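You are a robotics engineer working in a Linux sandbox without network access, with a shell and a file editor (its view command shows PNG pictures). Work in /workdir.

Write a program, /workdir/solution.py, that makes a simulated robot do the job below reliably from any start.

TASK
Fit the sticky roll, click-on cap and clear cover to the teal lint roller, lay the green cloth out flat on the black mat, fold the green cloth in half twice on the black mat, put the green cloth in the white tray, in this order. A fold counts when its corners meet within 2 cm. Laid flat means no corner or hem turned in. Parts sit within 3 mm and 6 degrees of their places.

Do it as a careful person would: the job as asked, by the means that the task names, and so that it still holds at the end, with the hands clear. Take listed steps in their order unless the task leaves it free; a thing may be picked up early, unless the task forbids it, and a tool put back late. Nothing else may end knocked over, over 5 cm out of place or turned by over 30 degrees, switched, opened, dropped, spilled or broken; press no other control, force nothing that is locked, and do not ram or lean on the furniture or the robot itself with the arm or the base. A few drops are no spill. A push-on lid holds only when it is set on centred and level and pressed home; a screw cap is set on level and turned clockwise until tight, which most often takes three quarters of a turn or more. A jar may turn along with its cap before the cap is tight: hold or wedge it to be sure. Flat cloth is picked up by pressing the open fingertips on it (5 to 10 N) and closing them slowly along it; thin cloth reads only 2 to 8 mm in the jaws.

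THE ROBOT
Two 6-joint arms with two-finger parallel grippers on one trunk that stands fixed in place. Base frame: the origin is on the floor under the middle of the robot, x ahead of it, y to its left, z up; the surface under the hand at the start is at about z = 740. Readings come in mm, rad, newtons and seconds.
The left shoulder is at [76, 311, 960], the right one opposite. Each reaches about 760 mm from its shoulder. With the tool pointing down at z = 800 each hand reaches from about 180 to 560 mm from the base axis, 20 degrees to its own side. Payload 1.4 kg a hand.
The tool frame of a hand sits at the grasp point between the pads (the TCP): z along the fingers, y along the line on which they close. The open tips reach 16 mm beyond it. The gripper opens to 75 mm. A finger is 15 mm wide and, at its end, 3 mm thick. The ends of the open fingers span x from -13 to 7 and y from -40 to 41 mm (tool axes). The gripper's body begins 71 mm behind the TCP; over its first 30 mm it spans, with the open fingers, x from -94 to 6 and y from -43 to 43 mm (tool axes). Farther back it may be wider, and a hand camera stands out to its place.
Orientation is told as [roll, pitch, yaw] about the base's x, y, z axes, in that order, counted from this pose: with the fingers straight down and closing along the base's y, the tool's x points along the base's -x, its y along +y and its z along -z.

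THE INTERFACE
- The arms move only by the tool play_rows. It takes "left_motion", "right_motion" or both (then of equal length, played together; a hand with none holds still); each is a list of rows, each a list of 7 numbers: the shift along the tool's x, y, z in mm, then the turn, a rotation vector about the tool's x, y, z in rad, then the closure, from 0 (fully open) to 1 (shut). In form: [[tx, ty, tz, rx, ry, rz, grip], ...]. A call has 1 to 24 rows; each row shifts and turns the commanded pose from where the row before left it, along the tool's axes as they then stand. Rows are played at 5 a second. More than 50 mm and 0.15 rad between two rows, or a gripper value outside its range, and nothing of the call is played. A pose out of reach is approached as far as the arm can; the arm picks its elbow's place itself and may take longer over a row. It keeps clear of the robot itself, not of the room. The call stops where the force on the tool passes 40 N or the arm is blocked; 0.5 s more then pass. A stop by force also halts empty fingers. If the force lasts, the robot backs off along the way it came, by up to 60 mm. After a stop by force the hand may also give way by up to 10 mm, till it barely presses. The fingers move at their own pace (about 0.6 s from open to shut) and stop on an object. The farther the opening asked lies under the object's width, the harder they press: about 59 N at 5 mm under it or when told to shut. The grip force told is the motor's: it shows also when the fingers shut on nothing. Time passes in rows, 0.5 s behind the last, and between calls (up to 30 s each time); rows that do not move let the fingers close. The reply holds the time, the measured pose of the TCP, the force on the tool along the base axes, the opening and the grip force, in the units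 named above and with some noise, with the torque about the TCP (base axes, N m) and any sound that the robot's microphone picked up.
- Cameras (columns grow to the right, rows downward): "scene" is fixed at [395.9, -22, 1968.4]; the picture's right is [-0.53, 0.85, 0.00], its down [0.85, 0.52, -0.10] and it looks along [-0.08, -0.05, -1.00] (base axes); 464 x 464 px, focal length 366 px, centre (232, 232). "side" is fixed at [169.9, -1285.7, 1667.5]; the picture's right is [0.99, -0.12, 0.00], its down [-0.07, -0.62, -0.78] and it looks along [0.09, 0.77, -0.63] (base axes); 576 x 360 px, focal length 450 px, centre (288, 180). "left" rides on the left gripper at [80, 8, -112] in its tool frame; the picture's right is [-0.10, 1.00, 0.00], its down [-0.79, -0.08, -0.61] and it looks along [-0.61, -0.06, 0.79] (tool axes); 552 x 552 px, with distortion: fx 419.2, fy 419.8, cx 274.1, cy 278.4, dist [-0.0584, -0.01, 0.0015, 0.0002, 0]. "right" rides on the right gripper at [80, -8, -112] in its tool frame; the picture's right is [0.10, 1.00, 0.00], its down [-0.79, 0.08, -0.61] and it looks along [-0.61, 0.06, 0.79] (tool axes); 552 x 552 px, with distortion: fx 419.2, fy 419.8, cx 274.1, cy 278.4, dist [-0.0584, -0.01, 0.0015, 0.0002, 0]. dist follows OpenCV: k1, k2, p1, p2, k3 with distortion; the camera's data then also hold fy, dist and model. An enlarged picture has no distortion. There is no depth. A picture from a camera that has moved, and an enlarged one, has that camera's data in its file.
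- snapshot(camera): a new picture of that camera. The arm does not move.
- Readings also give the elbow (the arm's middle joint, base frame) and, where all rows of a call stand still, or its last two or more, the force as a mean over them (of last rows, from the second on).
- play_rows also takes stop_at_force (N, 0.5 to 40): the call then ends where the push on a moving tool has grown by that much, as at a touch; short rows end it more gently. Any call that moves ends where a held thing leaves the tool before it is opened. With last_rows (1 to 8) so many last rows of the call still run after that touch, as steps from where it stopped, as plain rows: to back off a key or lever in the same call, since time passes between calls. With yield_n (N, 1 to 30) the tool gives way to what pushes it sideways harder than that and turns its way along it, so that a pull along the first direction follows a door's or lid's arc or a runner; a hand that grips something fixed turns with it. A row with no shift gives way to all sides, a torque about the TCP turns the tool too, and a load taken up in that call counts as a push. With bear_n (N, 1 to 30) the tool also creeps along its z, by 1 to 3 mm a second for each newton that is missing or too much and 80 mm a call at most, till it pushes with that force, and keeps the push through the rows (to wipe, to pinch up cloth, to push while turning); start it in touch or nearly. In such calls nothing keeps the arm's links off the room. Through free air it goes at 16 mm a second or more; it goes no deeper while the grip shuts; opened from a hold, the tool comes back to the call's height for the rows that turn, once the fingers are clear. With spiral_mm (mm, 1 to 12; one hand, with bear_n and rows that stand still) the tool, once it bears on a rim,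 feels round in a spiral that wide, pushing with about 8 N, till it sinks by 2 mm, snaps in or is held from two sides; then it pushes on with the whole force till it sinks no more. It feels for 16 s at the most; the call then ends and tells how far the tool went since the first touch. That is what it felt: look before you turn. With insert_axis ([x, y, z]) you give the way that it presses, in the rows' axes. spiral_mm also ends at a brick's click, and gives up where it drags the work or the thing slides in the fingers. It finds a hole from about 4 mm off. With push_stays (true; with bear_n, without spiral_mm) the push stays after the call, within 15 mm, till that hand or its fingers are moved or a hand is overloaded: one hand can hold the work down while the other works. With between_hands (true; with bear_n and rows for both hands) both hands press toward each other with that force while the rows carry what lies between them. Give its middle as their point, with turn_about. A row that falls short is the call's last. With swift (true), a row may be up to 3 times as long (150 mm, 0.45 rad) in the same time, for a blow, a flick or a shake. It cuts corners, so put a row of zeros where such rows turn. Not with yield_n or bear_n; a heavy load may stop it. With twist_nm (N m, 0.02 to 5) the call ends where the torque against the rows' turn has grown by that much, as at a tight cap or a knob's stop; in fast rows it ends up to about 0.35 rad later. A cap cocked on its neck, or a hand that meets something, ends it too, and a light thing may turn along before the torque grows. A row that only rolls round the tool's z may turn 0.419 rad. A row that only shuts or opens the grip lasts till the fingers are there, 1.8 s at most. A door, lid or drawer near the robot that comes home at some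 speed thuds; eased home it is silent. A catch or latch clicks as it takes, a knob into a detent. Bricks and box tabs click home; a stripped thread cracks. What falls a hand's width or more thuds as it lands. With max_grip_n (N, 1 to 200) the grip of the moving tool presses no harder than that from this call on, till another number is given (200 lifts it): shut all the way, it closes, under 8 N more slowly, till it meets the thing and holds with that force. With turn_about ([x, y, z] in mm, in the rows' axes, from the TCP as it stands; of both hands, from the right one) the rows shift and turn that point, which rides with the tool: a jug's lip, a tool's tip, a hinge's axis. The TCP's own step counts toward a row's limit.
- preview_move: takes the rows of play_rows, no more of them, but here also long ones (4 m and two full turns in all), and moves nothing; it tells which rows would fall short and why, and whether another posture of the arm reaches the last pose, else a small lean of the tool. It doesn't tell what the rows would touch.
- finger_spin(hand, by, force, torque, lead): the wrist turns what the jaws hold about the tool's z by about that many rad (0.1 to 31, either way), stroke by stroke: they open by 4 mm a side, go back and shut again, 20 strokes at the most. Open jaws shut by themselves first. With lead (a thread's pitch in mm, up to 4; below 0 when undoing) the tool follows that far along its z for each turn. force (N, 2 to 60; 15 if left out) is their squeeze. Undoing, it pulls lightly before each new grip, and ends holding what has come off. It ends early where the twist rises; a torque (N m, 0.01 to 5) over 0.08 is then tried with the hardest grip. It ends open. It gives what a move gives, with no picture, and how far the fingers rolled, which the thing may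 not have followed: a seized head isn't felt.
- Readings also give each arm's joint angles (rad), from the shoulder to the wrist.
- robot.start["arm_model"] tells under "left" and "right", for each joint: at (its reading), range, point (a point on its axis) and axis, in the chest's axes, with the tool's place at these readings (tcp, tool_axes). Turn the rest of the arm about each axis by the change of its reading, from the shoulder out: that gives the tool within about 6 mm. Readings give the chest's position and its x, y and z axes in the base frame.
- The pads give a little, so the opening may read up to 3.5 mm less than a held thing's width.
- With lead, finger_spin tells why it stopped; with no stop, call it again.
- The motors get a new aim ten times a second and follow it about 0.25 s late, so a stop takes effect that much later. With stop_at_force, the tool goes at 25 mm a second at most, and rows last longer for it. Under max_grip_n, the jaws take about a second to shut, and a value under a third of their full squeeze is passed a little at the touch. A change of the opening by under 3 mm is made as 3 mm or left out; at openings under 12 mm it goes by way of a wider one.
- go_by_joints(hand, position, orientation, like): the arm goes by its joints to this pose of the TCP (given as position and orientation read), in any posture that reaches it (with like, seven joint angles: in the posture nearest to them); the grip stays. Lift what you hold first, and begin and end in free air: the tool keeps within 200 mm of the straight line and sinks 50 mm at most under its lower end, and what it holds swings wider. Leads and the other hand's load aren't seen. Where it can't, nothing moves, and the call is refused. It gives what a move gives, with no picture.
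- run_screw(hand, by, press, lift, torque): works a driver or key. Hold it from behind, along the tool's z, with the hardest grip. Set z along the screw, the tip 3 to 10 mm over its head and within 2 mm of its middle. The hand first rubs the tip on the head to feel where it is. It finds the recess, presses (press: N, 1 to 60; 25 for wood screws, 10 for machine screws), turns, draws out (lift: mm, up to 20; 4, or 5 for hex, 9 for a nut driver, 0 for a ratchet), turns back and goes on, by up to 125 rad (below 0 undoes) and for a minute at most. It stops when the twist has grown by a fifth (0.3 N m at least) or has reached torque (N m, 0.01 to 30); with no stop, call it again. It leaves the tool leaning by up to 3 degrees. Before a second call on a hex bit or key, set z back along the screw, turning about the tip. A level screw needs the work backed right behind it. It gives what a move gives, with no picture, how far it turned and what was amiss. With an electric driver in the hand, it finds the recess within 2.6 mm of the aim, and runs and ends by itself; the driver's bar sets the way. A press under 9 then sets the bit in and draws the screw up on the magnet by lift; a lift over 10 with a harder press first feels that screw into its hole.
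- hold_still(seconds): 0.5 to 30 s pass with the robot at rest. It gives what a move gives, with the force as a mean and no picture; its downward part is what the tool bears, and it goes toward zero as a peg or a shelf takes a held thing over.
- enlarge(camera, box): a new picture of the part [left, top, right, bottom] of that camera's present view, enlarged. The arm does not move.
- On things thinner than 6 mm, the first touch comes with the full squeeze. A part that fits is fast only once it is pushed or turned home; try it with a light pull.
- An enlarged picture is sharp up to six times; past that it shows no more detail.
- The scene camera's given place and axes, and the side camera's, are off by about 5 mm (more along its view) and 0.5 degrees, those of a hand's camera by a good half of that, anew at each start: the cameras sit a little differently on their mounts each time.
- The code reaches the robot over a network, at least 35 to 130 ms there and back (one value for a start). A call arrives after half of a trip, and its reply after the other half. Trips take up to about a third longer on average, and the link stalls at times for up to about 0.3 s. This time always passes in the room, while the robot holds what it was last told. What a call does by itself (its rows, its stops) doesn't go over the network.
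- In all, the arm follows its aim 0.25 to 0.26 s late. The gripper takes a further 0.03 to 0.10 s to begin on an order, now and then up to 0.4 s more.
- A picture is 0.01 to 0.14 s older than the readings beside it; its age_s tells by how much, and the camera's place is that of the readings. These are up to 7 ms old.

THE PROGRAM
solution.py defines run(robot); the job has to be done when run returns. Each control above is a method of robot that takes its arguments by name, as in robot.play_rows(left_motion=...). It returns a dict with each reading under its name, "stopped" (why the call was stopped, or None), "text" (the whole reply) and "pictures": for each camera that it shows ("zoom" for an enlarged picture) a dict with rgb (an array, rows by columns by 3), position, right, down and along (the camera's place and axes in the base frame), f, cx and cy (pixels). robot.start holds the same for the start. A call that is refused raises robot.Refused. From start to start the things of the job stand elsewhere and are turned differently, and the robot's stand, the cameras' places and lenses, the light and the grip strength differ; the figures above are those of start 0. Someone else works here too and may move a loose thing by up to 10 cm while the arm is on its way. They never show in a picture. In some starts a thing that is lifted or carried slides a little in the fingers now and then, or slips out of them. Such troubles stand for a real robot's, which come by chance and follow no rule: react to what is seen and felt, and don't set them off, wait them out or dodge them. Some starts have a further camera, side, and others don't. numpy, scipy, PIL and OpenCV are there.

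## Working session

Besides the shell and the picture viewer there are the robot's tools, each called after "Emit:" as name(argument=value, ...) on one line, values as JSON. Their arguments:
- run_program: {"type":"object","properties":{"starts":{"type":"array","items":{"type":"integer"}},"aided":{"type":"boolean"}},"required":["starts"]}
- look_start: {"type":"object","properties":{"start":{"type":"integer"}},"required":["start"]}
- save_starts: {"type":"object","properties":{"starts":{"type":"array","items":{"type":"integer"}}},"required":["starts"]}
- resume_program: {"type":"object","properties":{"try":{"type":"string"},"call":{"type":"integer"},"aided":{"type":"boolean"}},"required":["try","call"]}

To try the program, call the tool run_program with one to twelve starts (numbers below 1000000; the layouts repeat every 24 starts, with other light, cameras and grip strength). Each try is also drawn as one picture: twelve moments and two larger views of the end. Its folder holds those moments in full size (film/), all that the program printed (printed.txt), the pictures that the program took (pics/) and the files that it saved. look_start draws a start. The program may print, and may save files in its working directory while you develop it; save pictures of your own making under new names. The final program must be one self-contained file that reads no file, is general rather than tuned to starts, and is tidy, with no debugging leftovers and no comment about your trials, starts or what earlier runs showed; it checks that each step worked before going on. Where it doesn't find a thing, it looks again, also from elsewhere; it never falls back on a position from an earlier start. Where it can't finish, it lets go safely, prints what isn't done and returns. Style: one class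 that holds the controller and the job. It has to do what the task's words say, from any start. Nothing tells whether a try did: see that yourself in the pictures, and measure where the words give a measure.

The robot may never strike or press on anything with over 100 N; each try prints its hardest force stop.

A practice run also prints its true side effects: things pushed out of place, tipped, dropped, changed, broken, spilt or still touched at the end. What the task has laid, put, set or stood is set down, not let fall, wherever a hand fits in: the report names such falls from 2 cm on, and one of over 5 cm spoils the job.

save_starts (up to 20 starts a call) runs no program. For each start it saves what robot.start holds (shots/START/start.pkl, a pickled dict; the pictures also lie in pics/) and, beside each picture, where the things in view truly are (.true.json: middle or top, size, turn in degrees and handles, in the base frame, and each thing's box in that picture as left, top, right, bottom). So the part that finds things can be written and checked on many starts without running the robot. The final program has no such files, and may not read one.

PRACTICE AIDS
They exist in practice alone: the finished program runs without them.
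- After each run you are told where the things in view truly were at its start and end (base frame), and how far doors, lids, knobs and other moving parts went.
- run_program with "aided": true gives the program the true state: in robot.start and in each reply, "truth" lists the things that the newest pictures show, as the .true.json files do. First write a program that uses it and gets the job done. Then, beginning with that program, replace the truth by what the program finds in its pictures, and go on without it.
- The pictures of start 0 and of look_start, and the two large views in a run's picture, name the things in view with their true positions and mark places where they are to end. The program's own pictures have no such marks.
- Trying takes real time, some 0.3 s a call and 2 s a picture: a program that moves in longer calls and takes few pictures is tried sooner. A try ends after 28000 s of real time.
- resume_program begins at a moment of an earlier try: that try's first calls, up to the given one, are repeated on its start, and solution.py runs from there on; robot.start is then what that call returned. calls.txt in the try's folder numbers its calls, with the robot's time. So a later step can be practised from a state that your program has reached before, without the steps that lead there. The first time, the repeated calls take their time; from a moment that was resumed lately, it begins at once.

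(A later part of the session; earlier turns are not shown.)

```bash
cd /workdir && cat src/b_shape.py src/y_job.py src/z_run.py && cat dev/dbg.py && cat dev/tr_cl.py
```

```text
# ---------------------------------------------------------------- the cloth's outline

def cloth_outline(view, low, high, step=1.5):
    """The outline of the cloth on the table, counterclockwise with a point each mm, or None."""
    plan = plan_image(view, low, high, TABLE + 2.0, step)
    core = tinted(plan, view["cast"], "cloth")
    if core.sum() * step ** 2 < 2000.0:
        return None
    balanced = cv2.GaussianBlur(plan.astype(np.float32), (0, 0), 0.7) / np.exp(np.insert(view["cast"], 1, 0.0))
    green = balanced[..., 1] - balanced[..., [0, 2]].max(axis=2)
    patch = blobs(ndimage.binary_dilation(core, iterations=3) & (green > 0.4 * np.median(green[core])), 1)[0]
    contour = cv2.findContours(patch.astype(np.uint8), cv2.RETR_EXTERNAL, cv2.CHAIN_APPROX_NONE)[0][0][:, 0, ::-1]
    points = ndimage.gaussian_filter1d(low + step * contour, 1.5, axis=0, mode="wrap")
    points = np.vstack([points, points[0]])[::1 if area(points) > 0 else -1]
    way = np.append(0.0, np.cumsum(np.linalg.norm(np.diff(points, axis=0), axis=1)))
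    return np.column_stack([np.interp(np.arange(way[-1]), way, column) for column in points.T])


def cross(a, b):
    return a[..., 0] * b[..., 1] - a[..., 1] * b[..., 0]


def area(outline):
    return cross(outline, np.roll(outline, -1, axis=0)).sum() / 2


def direction(vectors):
    return np.arctan2(vectors[..., 1], vectors[..., 0])


def wrapped(angles):
    return (angles + np.pi) % (2 * np.pi) - np.pi


def bends(outline, near, far):
    """By how much the outline turns left at each point, judged by the stretches before and after it."""
    before = np.roll(outline, near, axis=0) - np.roll(outline, far, axis=0)
    after = np.roll(outline, -far, axis=0) - np.roll(outline, -near, axis=0)
    return wrapped(direction(after) - direction(before))


def sharp_points(outline, least):
    """Indices of the points at which the outline turns left sharply, by at least so much."""
    bend = bends(outline, 0, 12)
    return np.flatnonzero((bend == ndimage.maximum_filter1d(bend, 25, mode="wrap")) & (bend > least))


def straight_run(outline, index, sense):
    """How far the outline goes on from a corner, forward (1) or backward (-1), till it bends off."""
    points = outline[(index + sense * np.arange(430)) % len(outline)]
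    headings = direction(points[12:] - points[:-12])
    for length in range(20, 400):
        if (abs(wrapped(headings[length] - headings[length - 14])) > deg(25)
                or abs(wrapped(headings[length] - direction(points[40] - points[4]))) > deg(35)):
            return length + 4
    return 400


def squareness(outline):
    """How much each point of the outline looks like a corner of the cloth lying flat, from 0 to 1."""
    close, wide = bends(outline, 3, 15) - deg(88), bends(outline, 4, 45) - deg(90)
    return np.exp(-(close / deg(25)) ** 2 - (wide / deg(30)) ** 2)


def inside(outline, index, depth):
    """The point that lies so far inside the outline at a corner or on an edge."""
    before, here, after = outline[(index + np.array([-35, 0, 35])) % len(outline)]
    tangents = unit([here - before, after - here])
    normals = tangents[:, ::-1] * [-1, 1]
    return here + depth * normals.sum(axis=0) / max(1.0 + normals[0] @ normals[1], 0.6)


def edge_grips(outline):
    """Pairs of points on straight stretches that begin at a square corner, as (merit, first, second).

    The points go counterclockwise. Two corners that lie a side of the cloth apart have a merit over 1.
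    """
    square, sharp, grips = squareness(outline), sharp_points(outline, deg(45)), []
    for first, second in itertools.permutations(sharp, 2):
        chord = np.linalg.norm(outline[second] - outline[first])
        if abs(chord - CLOTH_SIDE) < 22.0 and (second - first) % len(outline) < 1.06 * chord:
            merit = 2.0 * np.sqrt(square[first] * square[second]) * np.exp(-((chord - CLOTH_SIDE) / 25.0) ** 2)
            grips.append((merit, inside(outline, first, INSET), inside(outline, second, INSET)))
    for corner, sense in itertools.product(sharp, (1, -1)):
        straight = straight_run(outline, corner, sense)
        for run in np.unique(np.minimum(straight, [215, 280])) if straight > 135 else ():
            points = [inside(outline, corner, INSET), inside(outline, corner + sense * (run - 36), INSET)]
            grips.append((square[corner] * run / 320, *points[::sense]))
    return grips


def parallax(view, points, height):
    """The way from where points appear on the table to where they are, if they lie so high over it."""
    eye = view["pose"][:3, 3]
    return (eye[:2] - points) * height / (eye[2] - TABLE)


def quadrangle(outline, view, heights=(0.0, 0.0, 0.0, 0.0)):
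    """The corners (near left, near right, far right, far left) of four straight sides fitted to an outline.

    `heights` tells how high over the table the near, right, far and left side are seen.
    Also returns by how much the outline strays from the sides or misses a corner.
    """
    box = cv2.boxPoints(cv2.minAreaRect(outline.astype(np.float32))).astype(float)
    box = box[np.argsort((direction(box - box.mean(axis=0)) - np.pi / 2) % (2 * np.pi))]
    ends = [np.argmax(outline @ (corner - box.mean(axis=0))) for corner in box]
    middles, normals, lowered, stray = [], [], [], 0.0
    for start, end, height in zip(ends, np.roll(ends, -1), heights):
        side = outline[(start + np.arange((end - start) % len(outline) + 1)) % len(outline)]
        side = side + parallax(view, side, height)
        inner = side[len(side) // 20:len(side) - len(side) // 20]
        middles.append(inner.mean(axis=0))
        normals.append(np.linalg.eigh((inner - middles[-1]).T @ (inner - middles[-1]))[1][:, 0])
        stray = max(stray, np.abs((inner - middles[-1]) @ normals[-1]).max())
        lowered.append(side)
    offsets, lowered = np.sum(np.multiply(middles, normals), axis=1), np.vstack(lowered)
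    corners = np.array([np.linalg.lstsq([normals[i - 1], normals[i]], offsets[[i - 1, i]], rcond=None)[0] for i in range(4)])
    return corners, max(stray, np.linalg.norm(lowered[:, None] - corners, axis=2).min(axis=0).max())


def side_lengths(corners):
    return np.linalg.norm(np.roll(corners, -1, axis=0) - corners, axis=1)


def cloth_axes(corners):
    """The ways ahead and to the left along the sides of a quadrangle."""
    return unit([corners[2] + corners[3] - corners[0] - corners[1], corners[0] + corners[3] - corners[1] - corners[2]])


def find_tray(view, low, high, step, shine):
    """Place and turn (x, y, yaw) of the tray, or None: a square of edges along a thin bright rim.

    `shine` is the weight of the rim, which shows well only in an enlarged picture.
    """
    plan = plan_image(view, low, high, TABLE + TRAY_RIM, step)
    field, grey = edge_field(plan, 1.5), np.log(plan.astype(np.float32).mean(axis=2) + 12.0)
    bright = np.tanh((cv2.GaussianBlur(grey, (0, 0), 1.0 / step) - cv2.medianBlur(grey, 5)) / 0.04)
    grid, best = np.moveaxis(np.mgrid[-144:145:step, -144:145:step], 0, -1), (0.45 - 0.35 * shine, None)
    for yaw in deg(np.arange(-44, 46, 2)):
        scores = []
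        for facing in yaw + np.arange(4) * np.pi / 2:
            across, along = np.moveaxis(grid @ turn(2, facing)[:2, :2], -1, 0)
            rim = np.exp(-((across - TRAY_SIDE / 2) / (1.25 * step)) ** 2) * (np.abs(along) < 0.42 * TRAY_SIDE)
            signs = shine * bright + (1.0 - shine) * field @ [-np.cos(2 * facing), np.sin(2 * facing)]
            scores.append(cv2.filter2D(np.float32(signs), -1, np.float32(rim / rim.sum()), borderType=cv2.BORDER_CONSTANT))
        score = (np.mean(scores, axis=0) + np.min(scores, axis=0)) / 2
        if score.max() > best[0]:
            best = score.max(), np.append(low + step * np.array(np.unravel_index(score.argmax(), score.shape)), yaw)
    return best[1]


def fold_arc(start, end, rise, last_height):
    """The way of the fingertips that turn a half of the cloth over from one point to another."""
    shares = np.array([0.0, 0.0, 0.3, 0.55, 0.85, 1.0])
    heights = np.array([0.0, 0.0, 0.33, 0.38, 0.2, 0.0]) * rise * np.linalg.norm(end - start)
    heights += TABLE + np.array([2.0, 20.0, 2.0, 2.0, 2.0, last_height])
    return np.column_stack([start + np.outer(shares, end - start), heights, shares])


def tip_pose(tips, rotation):
    """The tool with the middle between its fingertips at a point."""
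    return make_pose(tips - rotation @ [1.5, 0.0, TIP], rotation)


def fingertips(pose):
    return transform(pose, [[1.5, 0.0, TIP]])[..., 0, :]


def hem_depth(view, outline, corner, along, inward):
    """How far inward of a corner the top layer ends: its hem is the innermost sharp line, or else the outline."""
    lengths, depths, slopes = np.arange(12.0, 42.0), np.arange(-14.0, 70.0, 0.5), np.linspace(-0.45, 0.45, 19)
    local = (outline - corner) @ np.array([along, inward]).T
    border = np.array([local[np.abs(local[:, 0] - length) < 1.0, 1].min(initial=40.0) for length in lengths])
    across = np.maximum(depths[:, None] + slopes[:, None, None] * (lengths - lengths[0]), border + 3.5)
    points = corner + lengths[:, None] * along + across[..., None] * inward
    profiles = sample(brightness(view, 0.0), project(view, np.insert(points, 2, TABLE + 2.0, axis=-1)), 0.0).mean(axis=2)
    fine, broad = (ndimage.gaussian_filter1d(profiles, width, order=1) for width in (1.3, 5.0))
    lines = np.abs(fine - broad).max(axis=0)
    peaks = (lines == ndimage.maximum_filter1d(lines, 13)) & (lines > 3.0 * np.median(lines[depths > 20.0]))
    return (depths[peaks][-1] if peaks.any() else border[0]) + parallax(view, corner, 5.0) @ inward


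def corner_spread(view, outline, corner, ways):
    """How far apart the layers' corners lie at a corner of the folded cloth, whose sides run these two ways."""
    near = outline[np.argsort(np.linalg.norm(outline - corner, axis=1))[:90]]
    steps = near[np.argmin(near @ (ways + 0.45 * ways[::-1]).T, axis=0)]
    top = corner + sum(hem_depth(view, outline, corner, along, inward) * inward for along, inward in (ways, ways[::-1]))
    return max(np.linalg.norm(a - b) for a, b in itertools.combinations([*steps, top], 2))

    # ------------------------------------------------------------ the whole job

    def see_mat(self):
        for view in self.table_views():
            self.mat = self.find_mat(view)
            if self.mat is not None:
                return
        raise Trouble("the mat is not to be seen")

    def prepare(self):
        """Find the mat and the things about it, and calibrate arms and cameras."""
        for _ in range(3):
            try:
                self.obstacles = {"unseen": [(550.0, 0.0, 900.0, TABLE + 195.0)]}
                for hand in HANDS:
                    self.take_up(hand)
                self.see_mat()
                tallest = max((part_height(name) for name in self.survey()), default=0.0)
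                self.obstacles["unseen"] = [(self.mat[0] + 130.0, self.mat[1] + 480.0, 230.0, TABLE + tallest)]
                self.calibrate()
                return self.forget("unseen")
            except SETBACKS as setback:
                print("Trying again:", setback)
        raise Trouble("the robot could not find its way about the table")

    def come_to_rest(self):
        """Set down whatever is still held, and take the hands clear."""
        self.withdraw()
        if self.held:
            self.set_down()
        self.put_cloth_down()
        self.park()

    def work(self):
        """Do the steps in their order; stop at one that can't be done, and tell what is left."""
        steps = [(self.prepare, "finding the way about the table"),
                 (self.assemble, "fitting roll, cap and cover to the lint roller"),
                 (self.tidy_cloth, "laying the cloth flat, folding it twice and putting it in the tray")]
        try:
            while steps:
                steps[0][0]()
                steps.pop(0)
        except SETBACKS + (self.robot.Refused,) as setback:
            print("Giving up:", setback)
        try:
            self.come_to_rest()
        except SETBACKS as setback:
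            print("The hands could not be taken clear:", setback)
        print("Not done: " + "; ".join(name for _, name in steps) if steps else "The job is done.")


def run(robot):
    Job(robot).work()


# ---- development only
import pickle, time, traceback
np.set_printoptions(precision=1, suppress=True, linewidth=200)
class Spy:
    def __init__(s, robot): s.r=robot; s.start=robot.start; s.Refused=robot.Refused; s.n=0; s.truth=robot.start.get('truth'); s.T={t['name']:t for t in s.truth or []}
    def __getattr__(s, name):
        def call(**k):
            s.n+=1
            try: r=getattr(s.r,name)(**k)
            except s.Refused as e: log(f'  #{s.n} {name} REFUSED',e); raise
            for t in r.get('truth') or []: s.T[t['name']]=t
            odd=[l for l in r['text'].split('\n') if not l.startswith(('stops so far','left_','right_','chest','time','taken','left joints allow','right joints allow')) and 'f, cx and cy' not in l]
            if odd: log(f'  #{s.n} {name} t={r.get("time")}:',' | '.join(odd)[:330])
            return r
        return call
def dump(name,x): pickle.dump(x,open(name+'.pkl','wb'))
def slim(v): return {k:x for k,x in v.items()}
def state(j): return {k:v for k,v in j.__dict__.items() if k not in ('robot','reading','lens','view')}
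def true_obstacles(j):
    T=j.robot.T; o={}
    for n,r,top in [('teal lint roller',34,925),('sticky roll',24,840),('clear cover',28,860),('click-on cap',21,753),('green cloth',120,810)]:
        if n in T: o[n]=[(*T[n]['centre'][:2],r,top)]
    return o
def checkpoint(j,tag,**extra):
    lens={k:dict(v,rgb=v['rgb'].shape) for k,v in j.lens.items()}
    dump('ck_'+tag,dict(state=state(j),lens=lens,n=j.robot.n,T=j.robot.T,extra=extra,reading={k:v for k,v in j.reading.items() if k!='pictures'})); tag.startswith("see") or log("checkpoint",tag,"at call",j.robot.n)
def restore(robot):
    import base64,zlib
    r=robot.start; key=min(RESUMES,key=lambda k: np.abs(np.subtract(k,[*r['left_position'],*r['right_position'],r['time']])).sum() if 'left_position' in r else abs(k[-1]-r['time'])); C=pickle.loads(zlib.decompress(base64.b64decode(RESUMES[key]))); j=Job.__new__(Job); j.__dict__.update(C['state']); j.robot=Spy(robot); j.robot.n=C['n']; j.robot.T={**C['T'],**j.robot.T}; j.reading=C['reading']
    j.lens={k:dict(v,rgb=np.zeros(v['rgb'],np.uint8)) for k,v in C['lens'].items()}; j.extra=C['extra']; j.stack=[]; [j.__dict__.setdefault(k,v) for k,v in dict(tray=None,view=None,tried=[],toppled=set(),setbacks=0).items()]; return j
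def begin(robot):
    if RESUMES: return restore(robot)
    j=Job(Spy(robot)); j.prepare(); checkpoint(j,'cal'); return j
def mine(j,p):
    m=np.array(j.robot.T['black mat']['top']); return (np.array(p)-m)@turn(2,j.mat[2]).T+[j.mat[0],j.mat[1],740]
NAMES={'roller':'teal lint roller','roll':'sticky roll','cap':'click-on cap','cover':'clear cover','cloth':'green cloth'}
VIEWS=[]; T0=time.time(); LOG=open('log.txt','w')
def log(*a): print(*a,file=LOG,flush=True)
def trace(name,post=None):
    f=getattr(Job,name)
    def g(self,*a,**k):
        self.stack=getattr(self,'stack',[])+[name]
        try: r=f(self,*a,**k)
        finally: self.stack=self.stack[:-1]
        if post: post(self,r,*a,**k)
        return r
    setattr(Job,name,g)
def keep(j,v,*a):
    if 'calibrate' in j.stack: return
    v['tag']=f"{j.robot.n} {'/'.join(j.stack[-2:])}"; VIEWS.append(dict(v,truth=dict(j.robot.T),held=j.held,hold=j.hold,fitted=list(j.fitted),poses=dict(j.poses),width=j.width('left')))
def say(j,*a): log(f"#{j.robot.n} t={j.reading['time']:.0f} r={time.time()-T0:.0f}",*a)
trace('look',keep); trace('calibrate')
def guarded(f):
    def run(robot):
        j=None
        try: j=begin(robot); f(j)
        except Exception: traceback.print_exc(limit=-3); log(traceback.format_exc())
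        if j: dump('data',dict(state=state(j),v=VIEWS))
    return run
def tipof(j,h): return fingertips(j.pose(h))
def ori(j,h): P=j.pose(h); return np.degrees([direction(-P[:3,0]),np.arccos(-P[2,2])]).round().astype(int).tolist()
def ii(x): return np.round(x).astype(int).tolist()
def cl(j):
    t=j.robot.T.get('green cloth')
    return '' if t is None or 'black mat' not in j.robot.T else f"{ii(mine(j,t['own_corners']))} open {t['lies_open']} top {t['top_z']:.0f}"
def side(j,tag,p,half=60):
    if 'side' not in j.lens: return
    L=j.lens['side']; u=project(dict(pose=camera_pose(L),f=L['f'],centre=np.array([L['cx'],L['cy']])),np.array(p,float))
    u=np.clip(u,[half*1.6,half],[576-half*1.6,360-half]); r=j.robot.enlarge(camera='side',box=[int(u[0]-half*1.6),int(u[1]-half),int(u[0]+half*1.6),int(u[1]+half)]); VIEWS.append(dict(camera='side',rgb=r['pictures']['zoom']['rgb'],tag=f'{j.robot.n} {tag}'))
def save_data(j): dump('data',dict(state=state(j),v=VIEWS))
def seen(j,o):
    VIEWS.pop(-2); c,m=quadrangle(o,j.view); say(j,f'SEE A={area(o)/1e3:.1f} sides {ii(side_lengths(c))} stray {m:.1f}',cl(j)); save_data(j)
    checkpoint(j,'see%d'%j.robot.n)
def pinched(j,r,p,*a,**k):
    say(j,' pinch',j.stack[-1:],[(h[0],j.width(h),ii(tipof(j,h)),ori(j,h)) for h in p],cl(j))
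    [v for v in VIEWS if v['camera']=='scene'][-1].setdefault('marks',[]).extend(fingertips(j.pose_at(h,q[0])) for h,q in p.items())
trace('see_cloth',seen); trace('pinch',pinched)
trace('carry',lambda j,r,p,a,b,s: say(j,'  carry',b,[(j.width(h),ii(tipof(j,h))) for h in p],cl(j)) if 'spread' not in j.stack or b in (7,11) else 0)
trace('farthest_cloth',lambda j,r,h,*a: say(j,'  farthest',h,r))
trace('release',lambda j,r,*a: say(j,' released',cl(j)))
trace('see_tray',lambda j,r: say(j,'tray',j.tray[:2]-j.mat[:2],np.degrees(j.tray[2])))
trace('land',lambda j,r,p,t: say(j,' targets',{h:ii(x) for h,x in t.items()}))

for n in ('draw_out','lay_out'): trace(n)
trace('spread',lambda j,r: (say(j,'FLAT',ii(r)),checkpoint(j,'flat',c=r)))
trace('first_fold',lambda j,r,*a: (say(j,'FOLD1',ii(side_lengths(r))),checkpoint(j,'f1',c=r)))
trace('second_fold',lambda j,r,*a: (say(j,'FOLD2',ii(side_lengths(r))),checkpoint(j,'f2',c=r)))
trace('stow',lambda j,r,*a: say(j,'STOWED'))
def glimpse(j,tag):
    j.robot.enlarge(camera='scene',box=[0,0,464,464]); say(j,'   '+tag,cl(j))
trace('set_grips',lambda j,r,*a,**k: say(j,'   opened',cl(j)) if j.stack[-1:]==['smooth_out'] else 0)
trace('smooth_out',lambda j,r,*a: say(j,' smoothed',cl(j))); trace('pat',lambda j,r,*a: say(j,' patted',cl(j)))
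trace('see_folded',lambda j,r,*a: log('   gaps',np.array(r[1])))
```

```bash
cd /workdir && cat src/c_ctrl.py
```

```text
class Job:
    """Drives the two arms, and does the job with them."""

    def __init__(self, robot):
        self.robot = robot
        self.reading = robot.start
        self.random = np.random.default_rng(0)
        self.lens = robot.start["pictures"]
        self.given_mount = {hand: np.linalg.inv(self.read_pose(hand)) @ camera_pose(self.lens[hand])
                            for hand in HANDS}
        self.joint_error = {hand: np.zeros(6) for hand in HANDS}
        self.base = {hand: np.eye(4) for hand in HANDS}
        self.camera_error = {camera: np.zeros(6) for camera in self.lens}
        self.aim = {hand: self.read_joints(hand) for hand in HANDS}
        self.goal = dict(self.aim)
        self.heading = {hand: np.zeros(6) for hand in HANDS}
        self.grip = {hand: 0.0 for hand in HANDS}
        self.load = {hand: NO_LOAD for hand in HANDS}
        self.cast = {camera: np.median(chroma(lens["rgb"]), axis=(0, 1)) for camera, lens in self.lens.items()}
        self.mat = None
        self.obstacles = {}
        self.poses = {}
        self.fitted, self.toppled = [], set()
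        self.held, self.hold = None, None
        self.setbacks = 0  # the more there were, the more the ways to hold a part are varied
        self.tray = None
        self.view = None  # the last picture of the cloth
        self.tried = []  # where it was last held

    # ------------------------------------------------------------ readings

    def read_pose(self, hand):
        rotation = Rotation.from_euler("xyz", self.reading[hand + "_orientation"]).as_matrix()
        return make_pose(self.reading[hand + "_position"], rotation @ TOOL_DOWN)

    def read_joints(self, hand):
        return inverse(hand, self.read_pose(hand))

    def link_joints(self, hand, read):
        """Joint angles behind the gears, which sag and trail the motors' last movement."""
        return read + sag(hand, read) - MOTOR_PLAY * np.tanh((self.aim[hand] - read) / deg(0.1))

    def true_joints(self, hand):
        return self.link_joints(hand, self.read_joints(hand)) + self.joint_error[hand]

    def pose_at(self, hand, joints):
        return self.base[hand] @ forward(hand, joints)

    def joints_for(self, hand, poses):
        return inverse(hand, np.linalg.inv(self.base[hand]) @ poses)

    def pose(self, hand):
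        return self.pose_at(hand, self.true_joints(hand))

    def goal_pose(self, hand):
        return self.pose_at(hand, self.goal[hand])

    def width(self, hand):
        return self.reading[hand + "_gripper_width"]

    def force(self, hand):
        return np.array(self.reading.get(hand + "_mean force", self.reading[hand + "_force"]))

    # ------------------------------------------------------------ motion

    def play(self, aims, grips=None, **options):
        """Send the motors through the given joint aims. Returns why the robot stopped, or None."""
        paths = {hand: np.vstack([self.aim[hand], path]) for hand, path in aims.items()}
        sizes = [self.row_sizes(hand, path, 47.0, 0.14) for hand, path in paths.items()]
        cuts = np.ceil(np.max(sizes, axis=0) + 1e-6).astype(int)
        times = np.concatenate([[0.0]] + [i + np.arange(1, n + 1) / n for i, n in enumerate(cuts)])
        rows = {}
        for hand, path in paths.items():
            closure = np.append(self.grip[hand], np.broadcast_to((grips or {}).get(hand, self.grip[hand]), len(cuts)))
            paths[hand] = np.column_stack([np.interp(times, np.arange(len(path)), column)
                                           for column in np.column_stack([path, closure]).T])
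            poses = forward(hand, paths[hand][:, :6])
            steps = np.linalg.inv(poses[:-1]) @ poses[1:]
            rows[hand] = np.column_stack([steps[:, :3, 3], Rotation.from_matrix(steps[:, :3, :3]).as_rotvec(),
                                          paths[hand][1:, 6]])
        for chunk in np.array_split(np.arange(len(times) - 1), (len(times) + 22) // 24):
            motions = {hand + "_motion": rows[hand][chunk].tolist() for hand in rows}
            try:
                self.reading = self.robot.play_rows(**motions, **options)
            except self.robot.Refused as refusal:
                raise Trouble("a move was refused: %s" % refusal) from refusal
            for hand, path in paths.items():
                self.aim[hand], self.grip[hand] = path[chunk[-1] + 1, :6], float(path[chunk[-1] + 1, 6])
            stopped = self.reading["stopped"] or ("out of reach" in self.reading["text"] and "out of reach")
            if stopped:
                for hand in paths:
                    self.take_up(hand)
                return stopped
        return None

    @staticmethod
    def row_sizes(hand, path, shift, rotation):
        """The size of each step of a joint path, in units of the given shift or rotation."""
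        poses = forward(hand, path)
        steps = np.linalg.inv(poses[:-1]) @ poses[1:]
        return np.maximum(np.linalg.norm(steps[:, :3, 3], axis=1) / shift,
                          Rotation.from_matrix(steps[:, :3, :3]).magnitude() / rotation)

    def take_up(self, hand):
        """Aim the motors where the arm stands, so that the aim is known again."""
        aim = self.read_joints(hand)
        try:
            self.reading = self.robot.go_by_joints(hand=hand, position=list(self.reading[hand + "_position"]),
                                                   orientation=list(self.reading[hand + "_orientation"]))
        except self.robot.Refused:
            pass
        self.aim[hand], self.heading[hand] = aim, np.zeros(6)
        self.goal[hand] = self.true_joints(hand)

    def motor_aims(self, hand, path, push=None):
        """Aims that take the soft joints through true angles, pushing with a force at the TCP."""
        aims = path - self.joint_error[hand] - sag(hand, path)
        for aim, step in zip(aims, np.diff(np.vstack([self.goal[hand], path]), axis=0)):
            self.heading[hand] = np.clip(self.heading[hand] + step / deg(0.15), -1, 1)
            aim += (FRICTION_LAG + MOTOR_PLAY) * self.heading[hand]
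        self.goal[hand] = path[-1]
        if push is not None:
            aims += np.sum(jacobian(hand, path) * np.asarray(push)[..., None, :], axis=-1) / STIFFNESS
        return aims

    def follow(self, paths, speed=220.0, ease=2, grips=None, **options):
        """Move along joint paths with equally many points, easing in and out over some rows."""
        paths = {hand: np.vstack([self.goal[hand], path]) for hand, path in paths.items()}
        sizes = [self.row_sizes(hand, path, 0.2 * speed, min(0.13, speed / 900)) for hand, path in paths.items()]
        way = np.append(0.0, np.cumsum(np.max(sizes, axis=0) + 1e-6))
        count = int(np.ceil(way[-1])) + ease
        pace = np.minimum(np.minimum(np.arange(1, count + 1) / ease, np.arange(count, 0, -1) / (ease + 1)), 1.0)
        stations = np.cumsum(pace) / pace.sum() * way[-1]
        aims = {}
        for hand, path in paths.items():
            aims[hand] = self.motor_aims(hand, np.column_stack([np.interp(stations, way, c) for c in path.T]))
        return self.play(aims, grips, **options)

    def line_path(self, hand, poses, start=None, count=12):
        """Joint angles along straight lines through the given poses."""
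        corners = [self.goal_pose(hand) if start is None else start] + list(poses)
        fractions = np.linspace(0, 1, count + 1)[1:]
        return self.joints_for(hand, np.concatenate([blend(a, b, fractions) for a, b in zip(corners, corners[1:])]))

    def glide(self, hand, *poses, speed=120.0, **options):
        """Move one hand along straight lines."""
        path = self.line_path(hand, poses)
        if self.joint_room(path).min() < -0.06:
            raise Trouble("a place is out of reach")
        return self.follow({hand: path}, speed, **options)

    def step(self, hand, pose):
        """Move one hand a short way, in a single row."""
        return self.play({hand: self.motor_aims(hand, self.joints_for(hand, pose[None]))})

    def push_down(self, hand, forces):
        """Push down where the hand stands, with one force after the other."""
        path = np.tile(self.goal[hand], (len(forces), 1))
        return self.play({hand: self.motor_aims(hand, path, -np.outer(forces, UP))})

    def settle(self, hand, pose, tolerance):
        """Make up for what friction leaves the hand short of a pose."""
        for _ in range(3):
            miss = pose[:3, 3] - self.pose(hand)[:3, 3]
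            if not tolerance < np.linalg.norm(miss) < 8.0:
                return
            self.step(hand, shifted(self.goal_pose(hand), 0.8 * miss))

    def set_grip(self, hand, width, rows=3, **options):
        closures = np.linspace(self.grip[hand], 1.0 - width / OPENING, rows + 1)[1:]
        return self.play({hand: [self.aim[hand]] * rows}, {hand: closures}, **options)

    # ------------------------------------------------------------ planning

    @staticmethod
    def joint_room(joints):
        return np.minimum(joints - JOINT_LOW, JOINT_HIGH - joints).min(axis=-1)

    def spheres(self, hand, joints, width=None, load=None):
        width = self.width(hand) if width is None else width
        load = self.load[hand] if load is None else load
        centres, radii = arm_spheres(hand, joints, np.vstack([hand_spheres(width), load]))
        return transform(self.base[hand], centres), radii

    def clearance(self, hand, joints, ignore=(), width=None, load=None):
        """The least distance of arm, gripper and load from the room, up to 60 mm, for each set of joint angles."""
        centres, radii = self.spheres(hand, joints, width, load)
        x, y, z = np.moveaxis(centres, -1, 0)
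        gaps = [np.maximum(np.maximum(x - 165.0, z - 895.0), np.abs(y) - 440.0), np.hypot(x + 90.0, y) - 70.0]
        gaps.append(z - TABLE + 30.0 * (radii < 10.0) * ("table" in ignore))
        if self.mat is not None:
            beyond_mat = self.mat[0] + MAT_SIZE[0] / 2 + 25.0 + 0.6 * (z - TABLE) - x
            gaps.append(np.maximum(0.85 * beyond_mat, np.abs(y - self.mat[1]) - MAT_SIZE[1] / 2 + 20.0))
            gaps += [self.mat[0] + TABLE_HIGH[0] - x, self.mat[1] + TABLE_HIGH[1] - y]
        least = np.min(gaps, axis=0)
        for columns in (np.array(columns) for name, columns in self.obstacles.items() if name not in ignore):
            middle, spread = columns[:, :2].mean(axis=0), np.ptp(columns[:, :2], axis=0).max() + columns[:, 2].max()
            near = np.maximum(z - columns[:, 3].max(), np.hypot(x - middle[0], y - middle[1]) - spread) < radii + 60.0
            aside, above = cdist(centres[near][:, :2], columns[:, :2]) - columns[:, 2], z[near][:, None] - columns[:, 3]
            gap = np.where((aside > 0) & (above > 0), np.sqrt(aside ** 2 + above ** 2), np.maximum(aside, above))
            least[near] = np.minimum(least[near], gap.min(axis=1))
        least = np.minimum(least - radii, 60.0).min(axis=-1)
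        if "arm" in ignore:
            return least
        return np.minimum(least, self.arms_apart(hand, joints, self.goal[OTHER[hand]], width, load))

    def arms_apart(self, hand, joints, other_joints, width=None, load=None):
        """The least distance between the arms; where that is wide, only a lower bound of it."""
        centres, radii = self.spheres(hand, joints, width, load)
        others, other_radii = self.spheres(OTHER[hand], other_joints, width)
        lane = np.min(SIDE[hand] * centres[..., 1] - radii, axis=-1) - np.max(SIDE[hand] * others[..., 1] + other_radii, axis=-1)
        if np.all(lane > 70.0):
            return lane
        squares = (np.sum(centres ** 2, axis=-1)[..., None] + np.sum(others ** 2, axis=-1)[..., None, :]
                   - 2 * centres @ np.swapaxes(others, -1, -2))
        return np.min(np.sqrt(np.maximum(squares, 0)) - radii[:, None] - other_radii, axis=(-1, -2))

    def route(self, hand, goal, margin, ignore):
        """A short joint path to the goal that keeps clear of everything, and low if the hand is loaded."""
        start = self.goal[hand]
        ends = self.clearance(hand, np.array([start, goal]), ignore)

        def clear(paths):
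            near = [gap - 3.0 + 60.0 * np.abs(paths - end).max(axis=-1) for gap, end in zip(ends, (start, goal))]
            return np.all(self.clearance(hand, paths, ignore) >= np.minimum(margin, np.min(near, axis=0)), axis=0)

        def through(*corners):
            return np.vstack([np.linspace(a, b, int(np.abs((b - a) * [6, 6, 5, 3, 2, 2]).max() * 6) + 3)
                              for a, b in zip(corners, corners[1:])])

        def stops(end, other, spread):
            """Postures that can be reached straight from one end."""
            on_way = end + np.outer(self.random.choice([0.0, 0.0, 0.25, 0.5], 50), other - end)
            shifts = spread * self.random.uniform([-100, -100, 0], [100, 100, 70], (50, 3))
            joints = np.vstack([inverse(hand, shifted(forward(hand, on_way), shifts)),
                                inverse(hand, shifted(forward(hand, end), np.outer([25, 50, 110, 180], UP))),
                                end + np.outer([0.2, 0.4, 0.6], [0, -1, 0, 0.4, 0, 0]),
                                end + self.random.normal(size=(15, 6)) * [0.25, 0.35, 0.3, 0.4, 0.3, 0.5]])
            joints = joints[self.joint_room(joints) > 0]
            return np.vstack([end, joints[clear(np.linspace(end, joints, 6)[1:])]])

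        if clear(through(start, goal)):
            return through(start, goal)
        for spread in (1.0, 1.5, 2.0, 2.0, 3.0):
            ways = np.array([[start, a, b, goal] for a, b in itertools.product(stops(start, goal, spread), stops(goal, start, spread))])
            costs = np.linalg.norm(np.diff(ways, axis=1) * [3, 3, 2, 1, 1, 0.7], axis=2).sum(axis=1)
            costs += bool(len(self.load[hand])) * forward(hand, ways)[..., 2, 3].max(axis=1) / 40.0
            for batch in np.array_split(ways[np.argsort(costs)[:360]], 6):
                for corners in batch[clear(np.linspace(batch[:, 1], batch[:, 2], 9)[1:-1])][:8]:
                    if clear(through(*corners)):
                        return through(*corners)
        raise Trouble("no clear way for the %s arm" % hand)

    def travel(self, hand, pose, margin=25.0, ignore=(), speed=220.0):
        """Take a hand to a pose through free air."""
        stopped = self.follow({hand: self.route(hand, self.joints_for(hand, pose), margin, ignore)}, speed)
        if stopped:
            raise Trouble("the %s arm was stopped on its way: %s" % (hand, stopped))

    def travel_together(self, poses, margin=25.0):
        """Take the hands to their poses: both at once where they stay apart, else one after the other."""
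        if len(poses) == 2:
            paths = {hand: resampled(self.route(hand, self.joints_for(hand, pose), margin, ("arm",)), 50)
                     for hand, pose in poses.items()}
            apart = self.arms_apart("left", paths["left"], paths["right"])
            if apart.min() > min(margin + 15.0, apart[0] - 2.0, apart[-1] - 2.0):
                if self.follow(paths):
                    raise Trouble("the arms were stopped on their way")
                return
        for hand, pose in poses.items():
            self.travel(hand, pose, margin)

    @staticmethod
    def park_pose(hand):
        yaw = SIDE[hand] * deg(80)
        return tool_pose(arm_base(hand) + turn(2, yaw) @ [270.0, 0.0, 75.0], yaw, deg(25))

    def park(self, *hands):
        """Take the arms out of the scene camera's view of the table."""
        self.travel_together({hand: self.park_pose(hand) for hand in hands or HANDS
                              if np.abs(self.goal[hand] - self.joints_for(hand, self.park_pose(hand))).max() > 0.1})

    # ------------------------------------------------------------ cameras

    def placed(self, view):
        """The view with its camera's true pose, as far as the errors of arm and mount are known."""
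        camera = view["camera"]
        correction = small_pose(self.camera_error[camera])
        if camera not in HANDS:
            return dict(view, pose=view["given"] @ correction)
        tool = self.pose_at(camera, view["joints"] + self.joint_error[camera])
        mount = self.given_mount[camera] @ correction
        return dict(view, tool=tool, mount=mount, pose=tool @ mount)

    def plain_view(self, camera):
        """The geometry of a camera's whole picture, without taking one."""
        lens = self.lens[camera]
        view = dict(camera=camera, rgb=lens["rgb"], f=lens["f"], centre=np.array([lens["cx"], lens["cy"]]),
                    given=camera_pose(lens), cast=self.cast[camera])
        if camera in HANDS:
            view["joints"] = self.link_joints(camera, self.read_joints(camera))
        return self.placed(view)

    def look(self, camera, points=None):
        """A new picture without distortion, enlarged to the given points if there are any."""
        view = self.plain_view(camera)
        size = np.array(view["rgb"].shape[1::-1])
        corner, side = np.zeros(2), size
        if points is not None:
            pixels = np.clip(project(view, points), 0, size)
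            side = np.clip(np.ptp(pixels, axis=0).max(), size / 6, size)
            corner = np.clip((pixels.min(axis=0) + pixels.max(axis=0) - side) / 2, 0, size - side)
        box = [int(value) for value in np.append(corner, corner + side)]
        picture = self.robot.enlarge(camera=camera, box=box)["pictures"]["zoom"]
        view.update(rgb=picture["rgb"], f=picture["f"], centre=np.array([picture["cx"], picture["cy"]]))
        if camera in HANDS:
            read = inverse(camera, camera_pose(picture) @ np.linalg.inv(self.given_mount[camera]))
            view["joints"] = self.link_joints(camera, read)
        view = self.placed(view)
        view["mask"] = self.covered(view)
        return view

    def covered(self, view):
        """The pixels in which the robot may hide the table."""
        mask = np.zeros(view["rgb"].shape[:2], np.uint8)
        for hand in HANDS:
            if hand == view["camera"]:
                mask |= gripper_mask(view, self.width(hand))
                continue
            centres, radii = self.spheres(hand, self.true_joints(hand), load=NO_LOAD)
            depths = (centres - view["pose"][:3, 3]) @ view["pose"][:3, 2]
            for pixel, radius, depth in zip(project(view, centres), radii, depths):
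                if depth > 60.0:
                    cv2.circle(mask, tuple(pixel.astype(int).tolist()), int(view["f"] * (radius + 8) / depth), 1, -1)
        return mask

    # ------------------------------------------------------------ calibration

    def find_mat(self, view):
        """Place and turn (x, y, yaw) of the large dark rectangle on the table, or None."""
        low, step = np.array([150.0, -750.0]), 3.0
        grey = cv2.GaussianBlur(plan_image(view, low, (950, 750), TABLE, step).max(axis=2), (5, 5), 0)
        best = None
        for level in np.percentile(grey[grey > 0], np.arange(10, 55, 5)):
            dark = cv2.morphologyEx(((grey > 0) & (grey < level)).astype(np.uint8), cv2.MORPH_OPEN, np.ones((9, 9)))
            for patch in blobs(dark, 0.6 * MAT_SIZE.prod() / step ** 2):
                corners = cv2.boxPoints(cv2.minAreaRect(np.argwhere(patch).astype(np.float32))) * step + low
                sides = sorted(np.diff(corners[:3], axis=0), key=np.linalg.norm)
                misfit = np.abs(np.linalg.norm(sides, axis=1) - MAT_SIZE).sum()
                if misfit < 60.0 and (best is None or misfit < best[0]):
                    best = misfit, np.append(corners.mean(axis=0), np.arctan(sides[0][1] / (sides[0][0] + 1e-9)))
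        return None if best is None else best[1]

    def calibration_poses(self, hand, count):
        """Widely differing postures in which the hand's camera sees a corner of the mat."""
        view = self.plain_view(hand)
        mask, outline = gripper_mask(view, OPENING), mat_outline(self.mat)[0]
        tries = 2500
        targets = outline[40 * self.random.integers(4, size=tries)] + self.random.normal(size=(tries, 3)) * [50, 50, 0]
        turned = tool_pose(np.zeros(3), *deg(self.random.uniform([-110, -25, -22], [110, 45, 22], (tries, 3))).T)
        cameras = turned @ view["mount"]
        sight = unit(cameras[:, :3, 2] - 0.2 * cameras[:, :3, 1])
        poses = shifted(turned, targets - sight * self.random.uniform(200, 480, (tries, 1)) - cameras[:, :3, 3])
        joints = inverse(hand, poses)
        outside = np.linalg.norm(poses[:, :2, 3] - arm_base(hand)[:2], axis=1) > 170.0
        joints = joints[(self.joint_room(joints) > 0.12) & (sight[:, 2] < -0.45) & outside]
        joints = joints[self.clearance(hand, joints) > 55.0]
        seen = [in_sight(mask, project(view, outline, pose @ view["mount"]), 30).reshape(4, -1).sum(axis=1)
                for pose in forward(hand, joints)]
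        joints = joints[np.sort(seen, axis=1)[:, -2] >= 7]
        chosen, scale = [joints[0]], [1.5, 1.5, 1.5, 1.0, 1.5, 0.6]
        while len(chosen) < count:
            apart = np.linalg.norm((joints[:, None] - np.array(chosen)) * scale, axis=-1).min(axis=1)
            chosen.append(joints[apart.argmax()])
        tour = [self.goal[hand]]
        while chosen:
            tour.append(chosen.pop(int(np.linalg.norm(np.array(chosen) - tour[-1], axis=1).argmin())))
        return forward(hand, np.array(tour[1:]))

    def fit_calibration(self, views):
        """Fit the errors of arms and cameras, and the mat's place, to the edges of mat and fingers.

        Returns for each view the share of its edge points that fit.
        """
        arm_spread = np.concatenate([deg([0.8, 0.4, 0.4, 3, 3, 4]), [8, 3, 3], deg([0.3, 0.4, 0.01]),
                                     [2.5, 2.5, 2.5], deg([0.3, 0.3, 0.3])])
        arm_usual = np.zeros(18)
        arm_usual[[8, 10]] = -2.5, deg(-0.9)
        spread = np.concatenate([arm_spread, arm_spread, [4, 4, 8], deg([0.4, 0.4, 0.4]), [30, 30, 0.05]])
        usual = np.concatenate([arm_usual, arm_usual, np.zeros(6), self.mat])
        own = [[i for i, view in enumerate(views) if view["camera"] == hand] for hand in HANDS]
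        greys = [brightness(view) for view in views]
        finger_greys = [np.mean([greys[i] for i in indices], axis=0) for indices in own]
        greys = [np.where(view["mask"] > 0, np.nan, grey) for view, grey in zip(views, greys)]
        fingers = finger_outline(OPENING)

        def adopt(scaled):
            values = usual + scaled * spread
            for hand, errors in zip(HANDS, values[:36].reshape(2, 3, 6)):
                self.joint_error[hand], self.camera_error[hand] = errors[0], errors[2]
                self.base[hand] = base_error(hand, errors[1])
            self.camera_error["scene"], self.mat = values[36:42], values[42:]
            placed, outline = [self.placed(view) for view in views], mat_outline(self.mat)
            mounted = [dict(placed[indices[0]], pose=placed[indices[0]]["mount"]) for indices in own]
            return [(view, outline) for view in placed] + [(view, fingers) for view in mounted]

        def misfits(scaled):
            return [np.sum((project(view, outline[0][found]) - places[found]) * normals[found], axis=1)
                    for (view, outline), (places, normals, found) in zip(adopt(scaled), edges)]

        scaled = np.zeros(len(spread))
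        for reach, noise in ((70, 12.0), (30, 5.0), (12, 2.0), (6, 1.5)):
            edges = []
            for index, ((view, outline), grey) in enumerate(zip(adopt(scaled), greys + finger_greys)):
                pixels, normals = outward_normals(view, *outline)
                limits = (reach, 0.25) if index < len(views) else (min(reach, 14), 0.15, 0.8)
                places, found = rising_edges(grey, pixels, normals, *limits)
                edges.append((places, normals, found))
            scaled = robust_fit(lambda x: np.concatenate(misfits(x)) / noise, scaled)
        shares = [np.mean(np.abs(misfit) < 2.5) if len(misfit) > 8 else 0.0 for misfit in misfits(scaled)]
        self.goal = {hand: self.true_joints(hand) for hand in HANDS}
        return shares

    def calibrate(self):
        """Learn where hands and cameras truly are, from pictures of the mat's edges."""
        views = [self.look("scene", mat_outline(self.mat)[0] * [1.05, 1.05, 1])]
        for _ in range(3):
            for hand in HANDS:
                for pose in self.calibration_poses(hand, 12):
                    self.travel(hand, pose, margin=45.0)
                    views.append(self.look(hand))
                self.park(hand)
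            if np.median(self.fit_calibration(views)) > 0.75:
                return
        raise Trouble("the cameras could not be calibrated")
```

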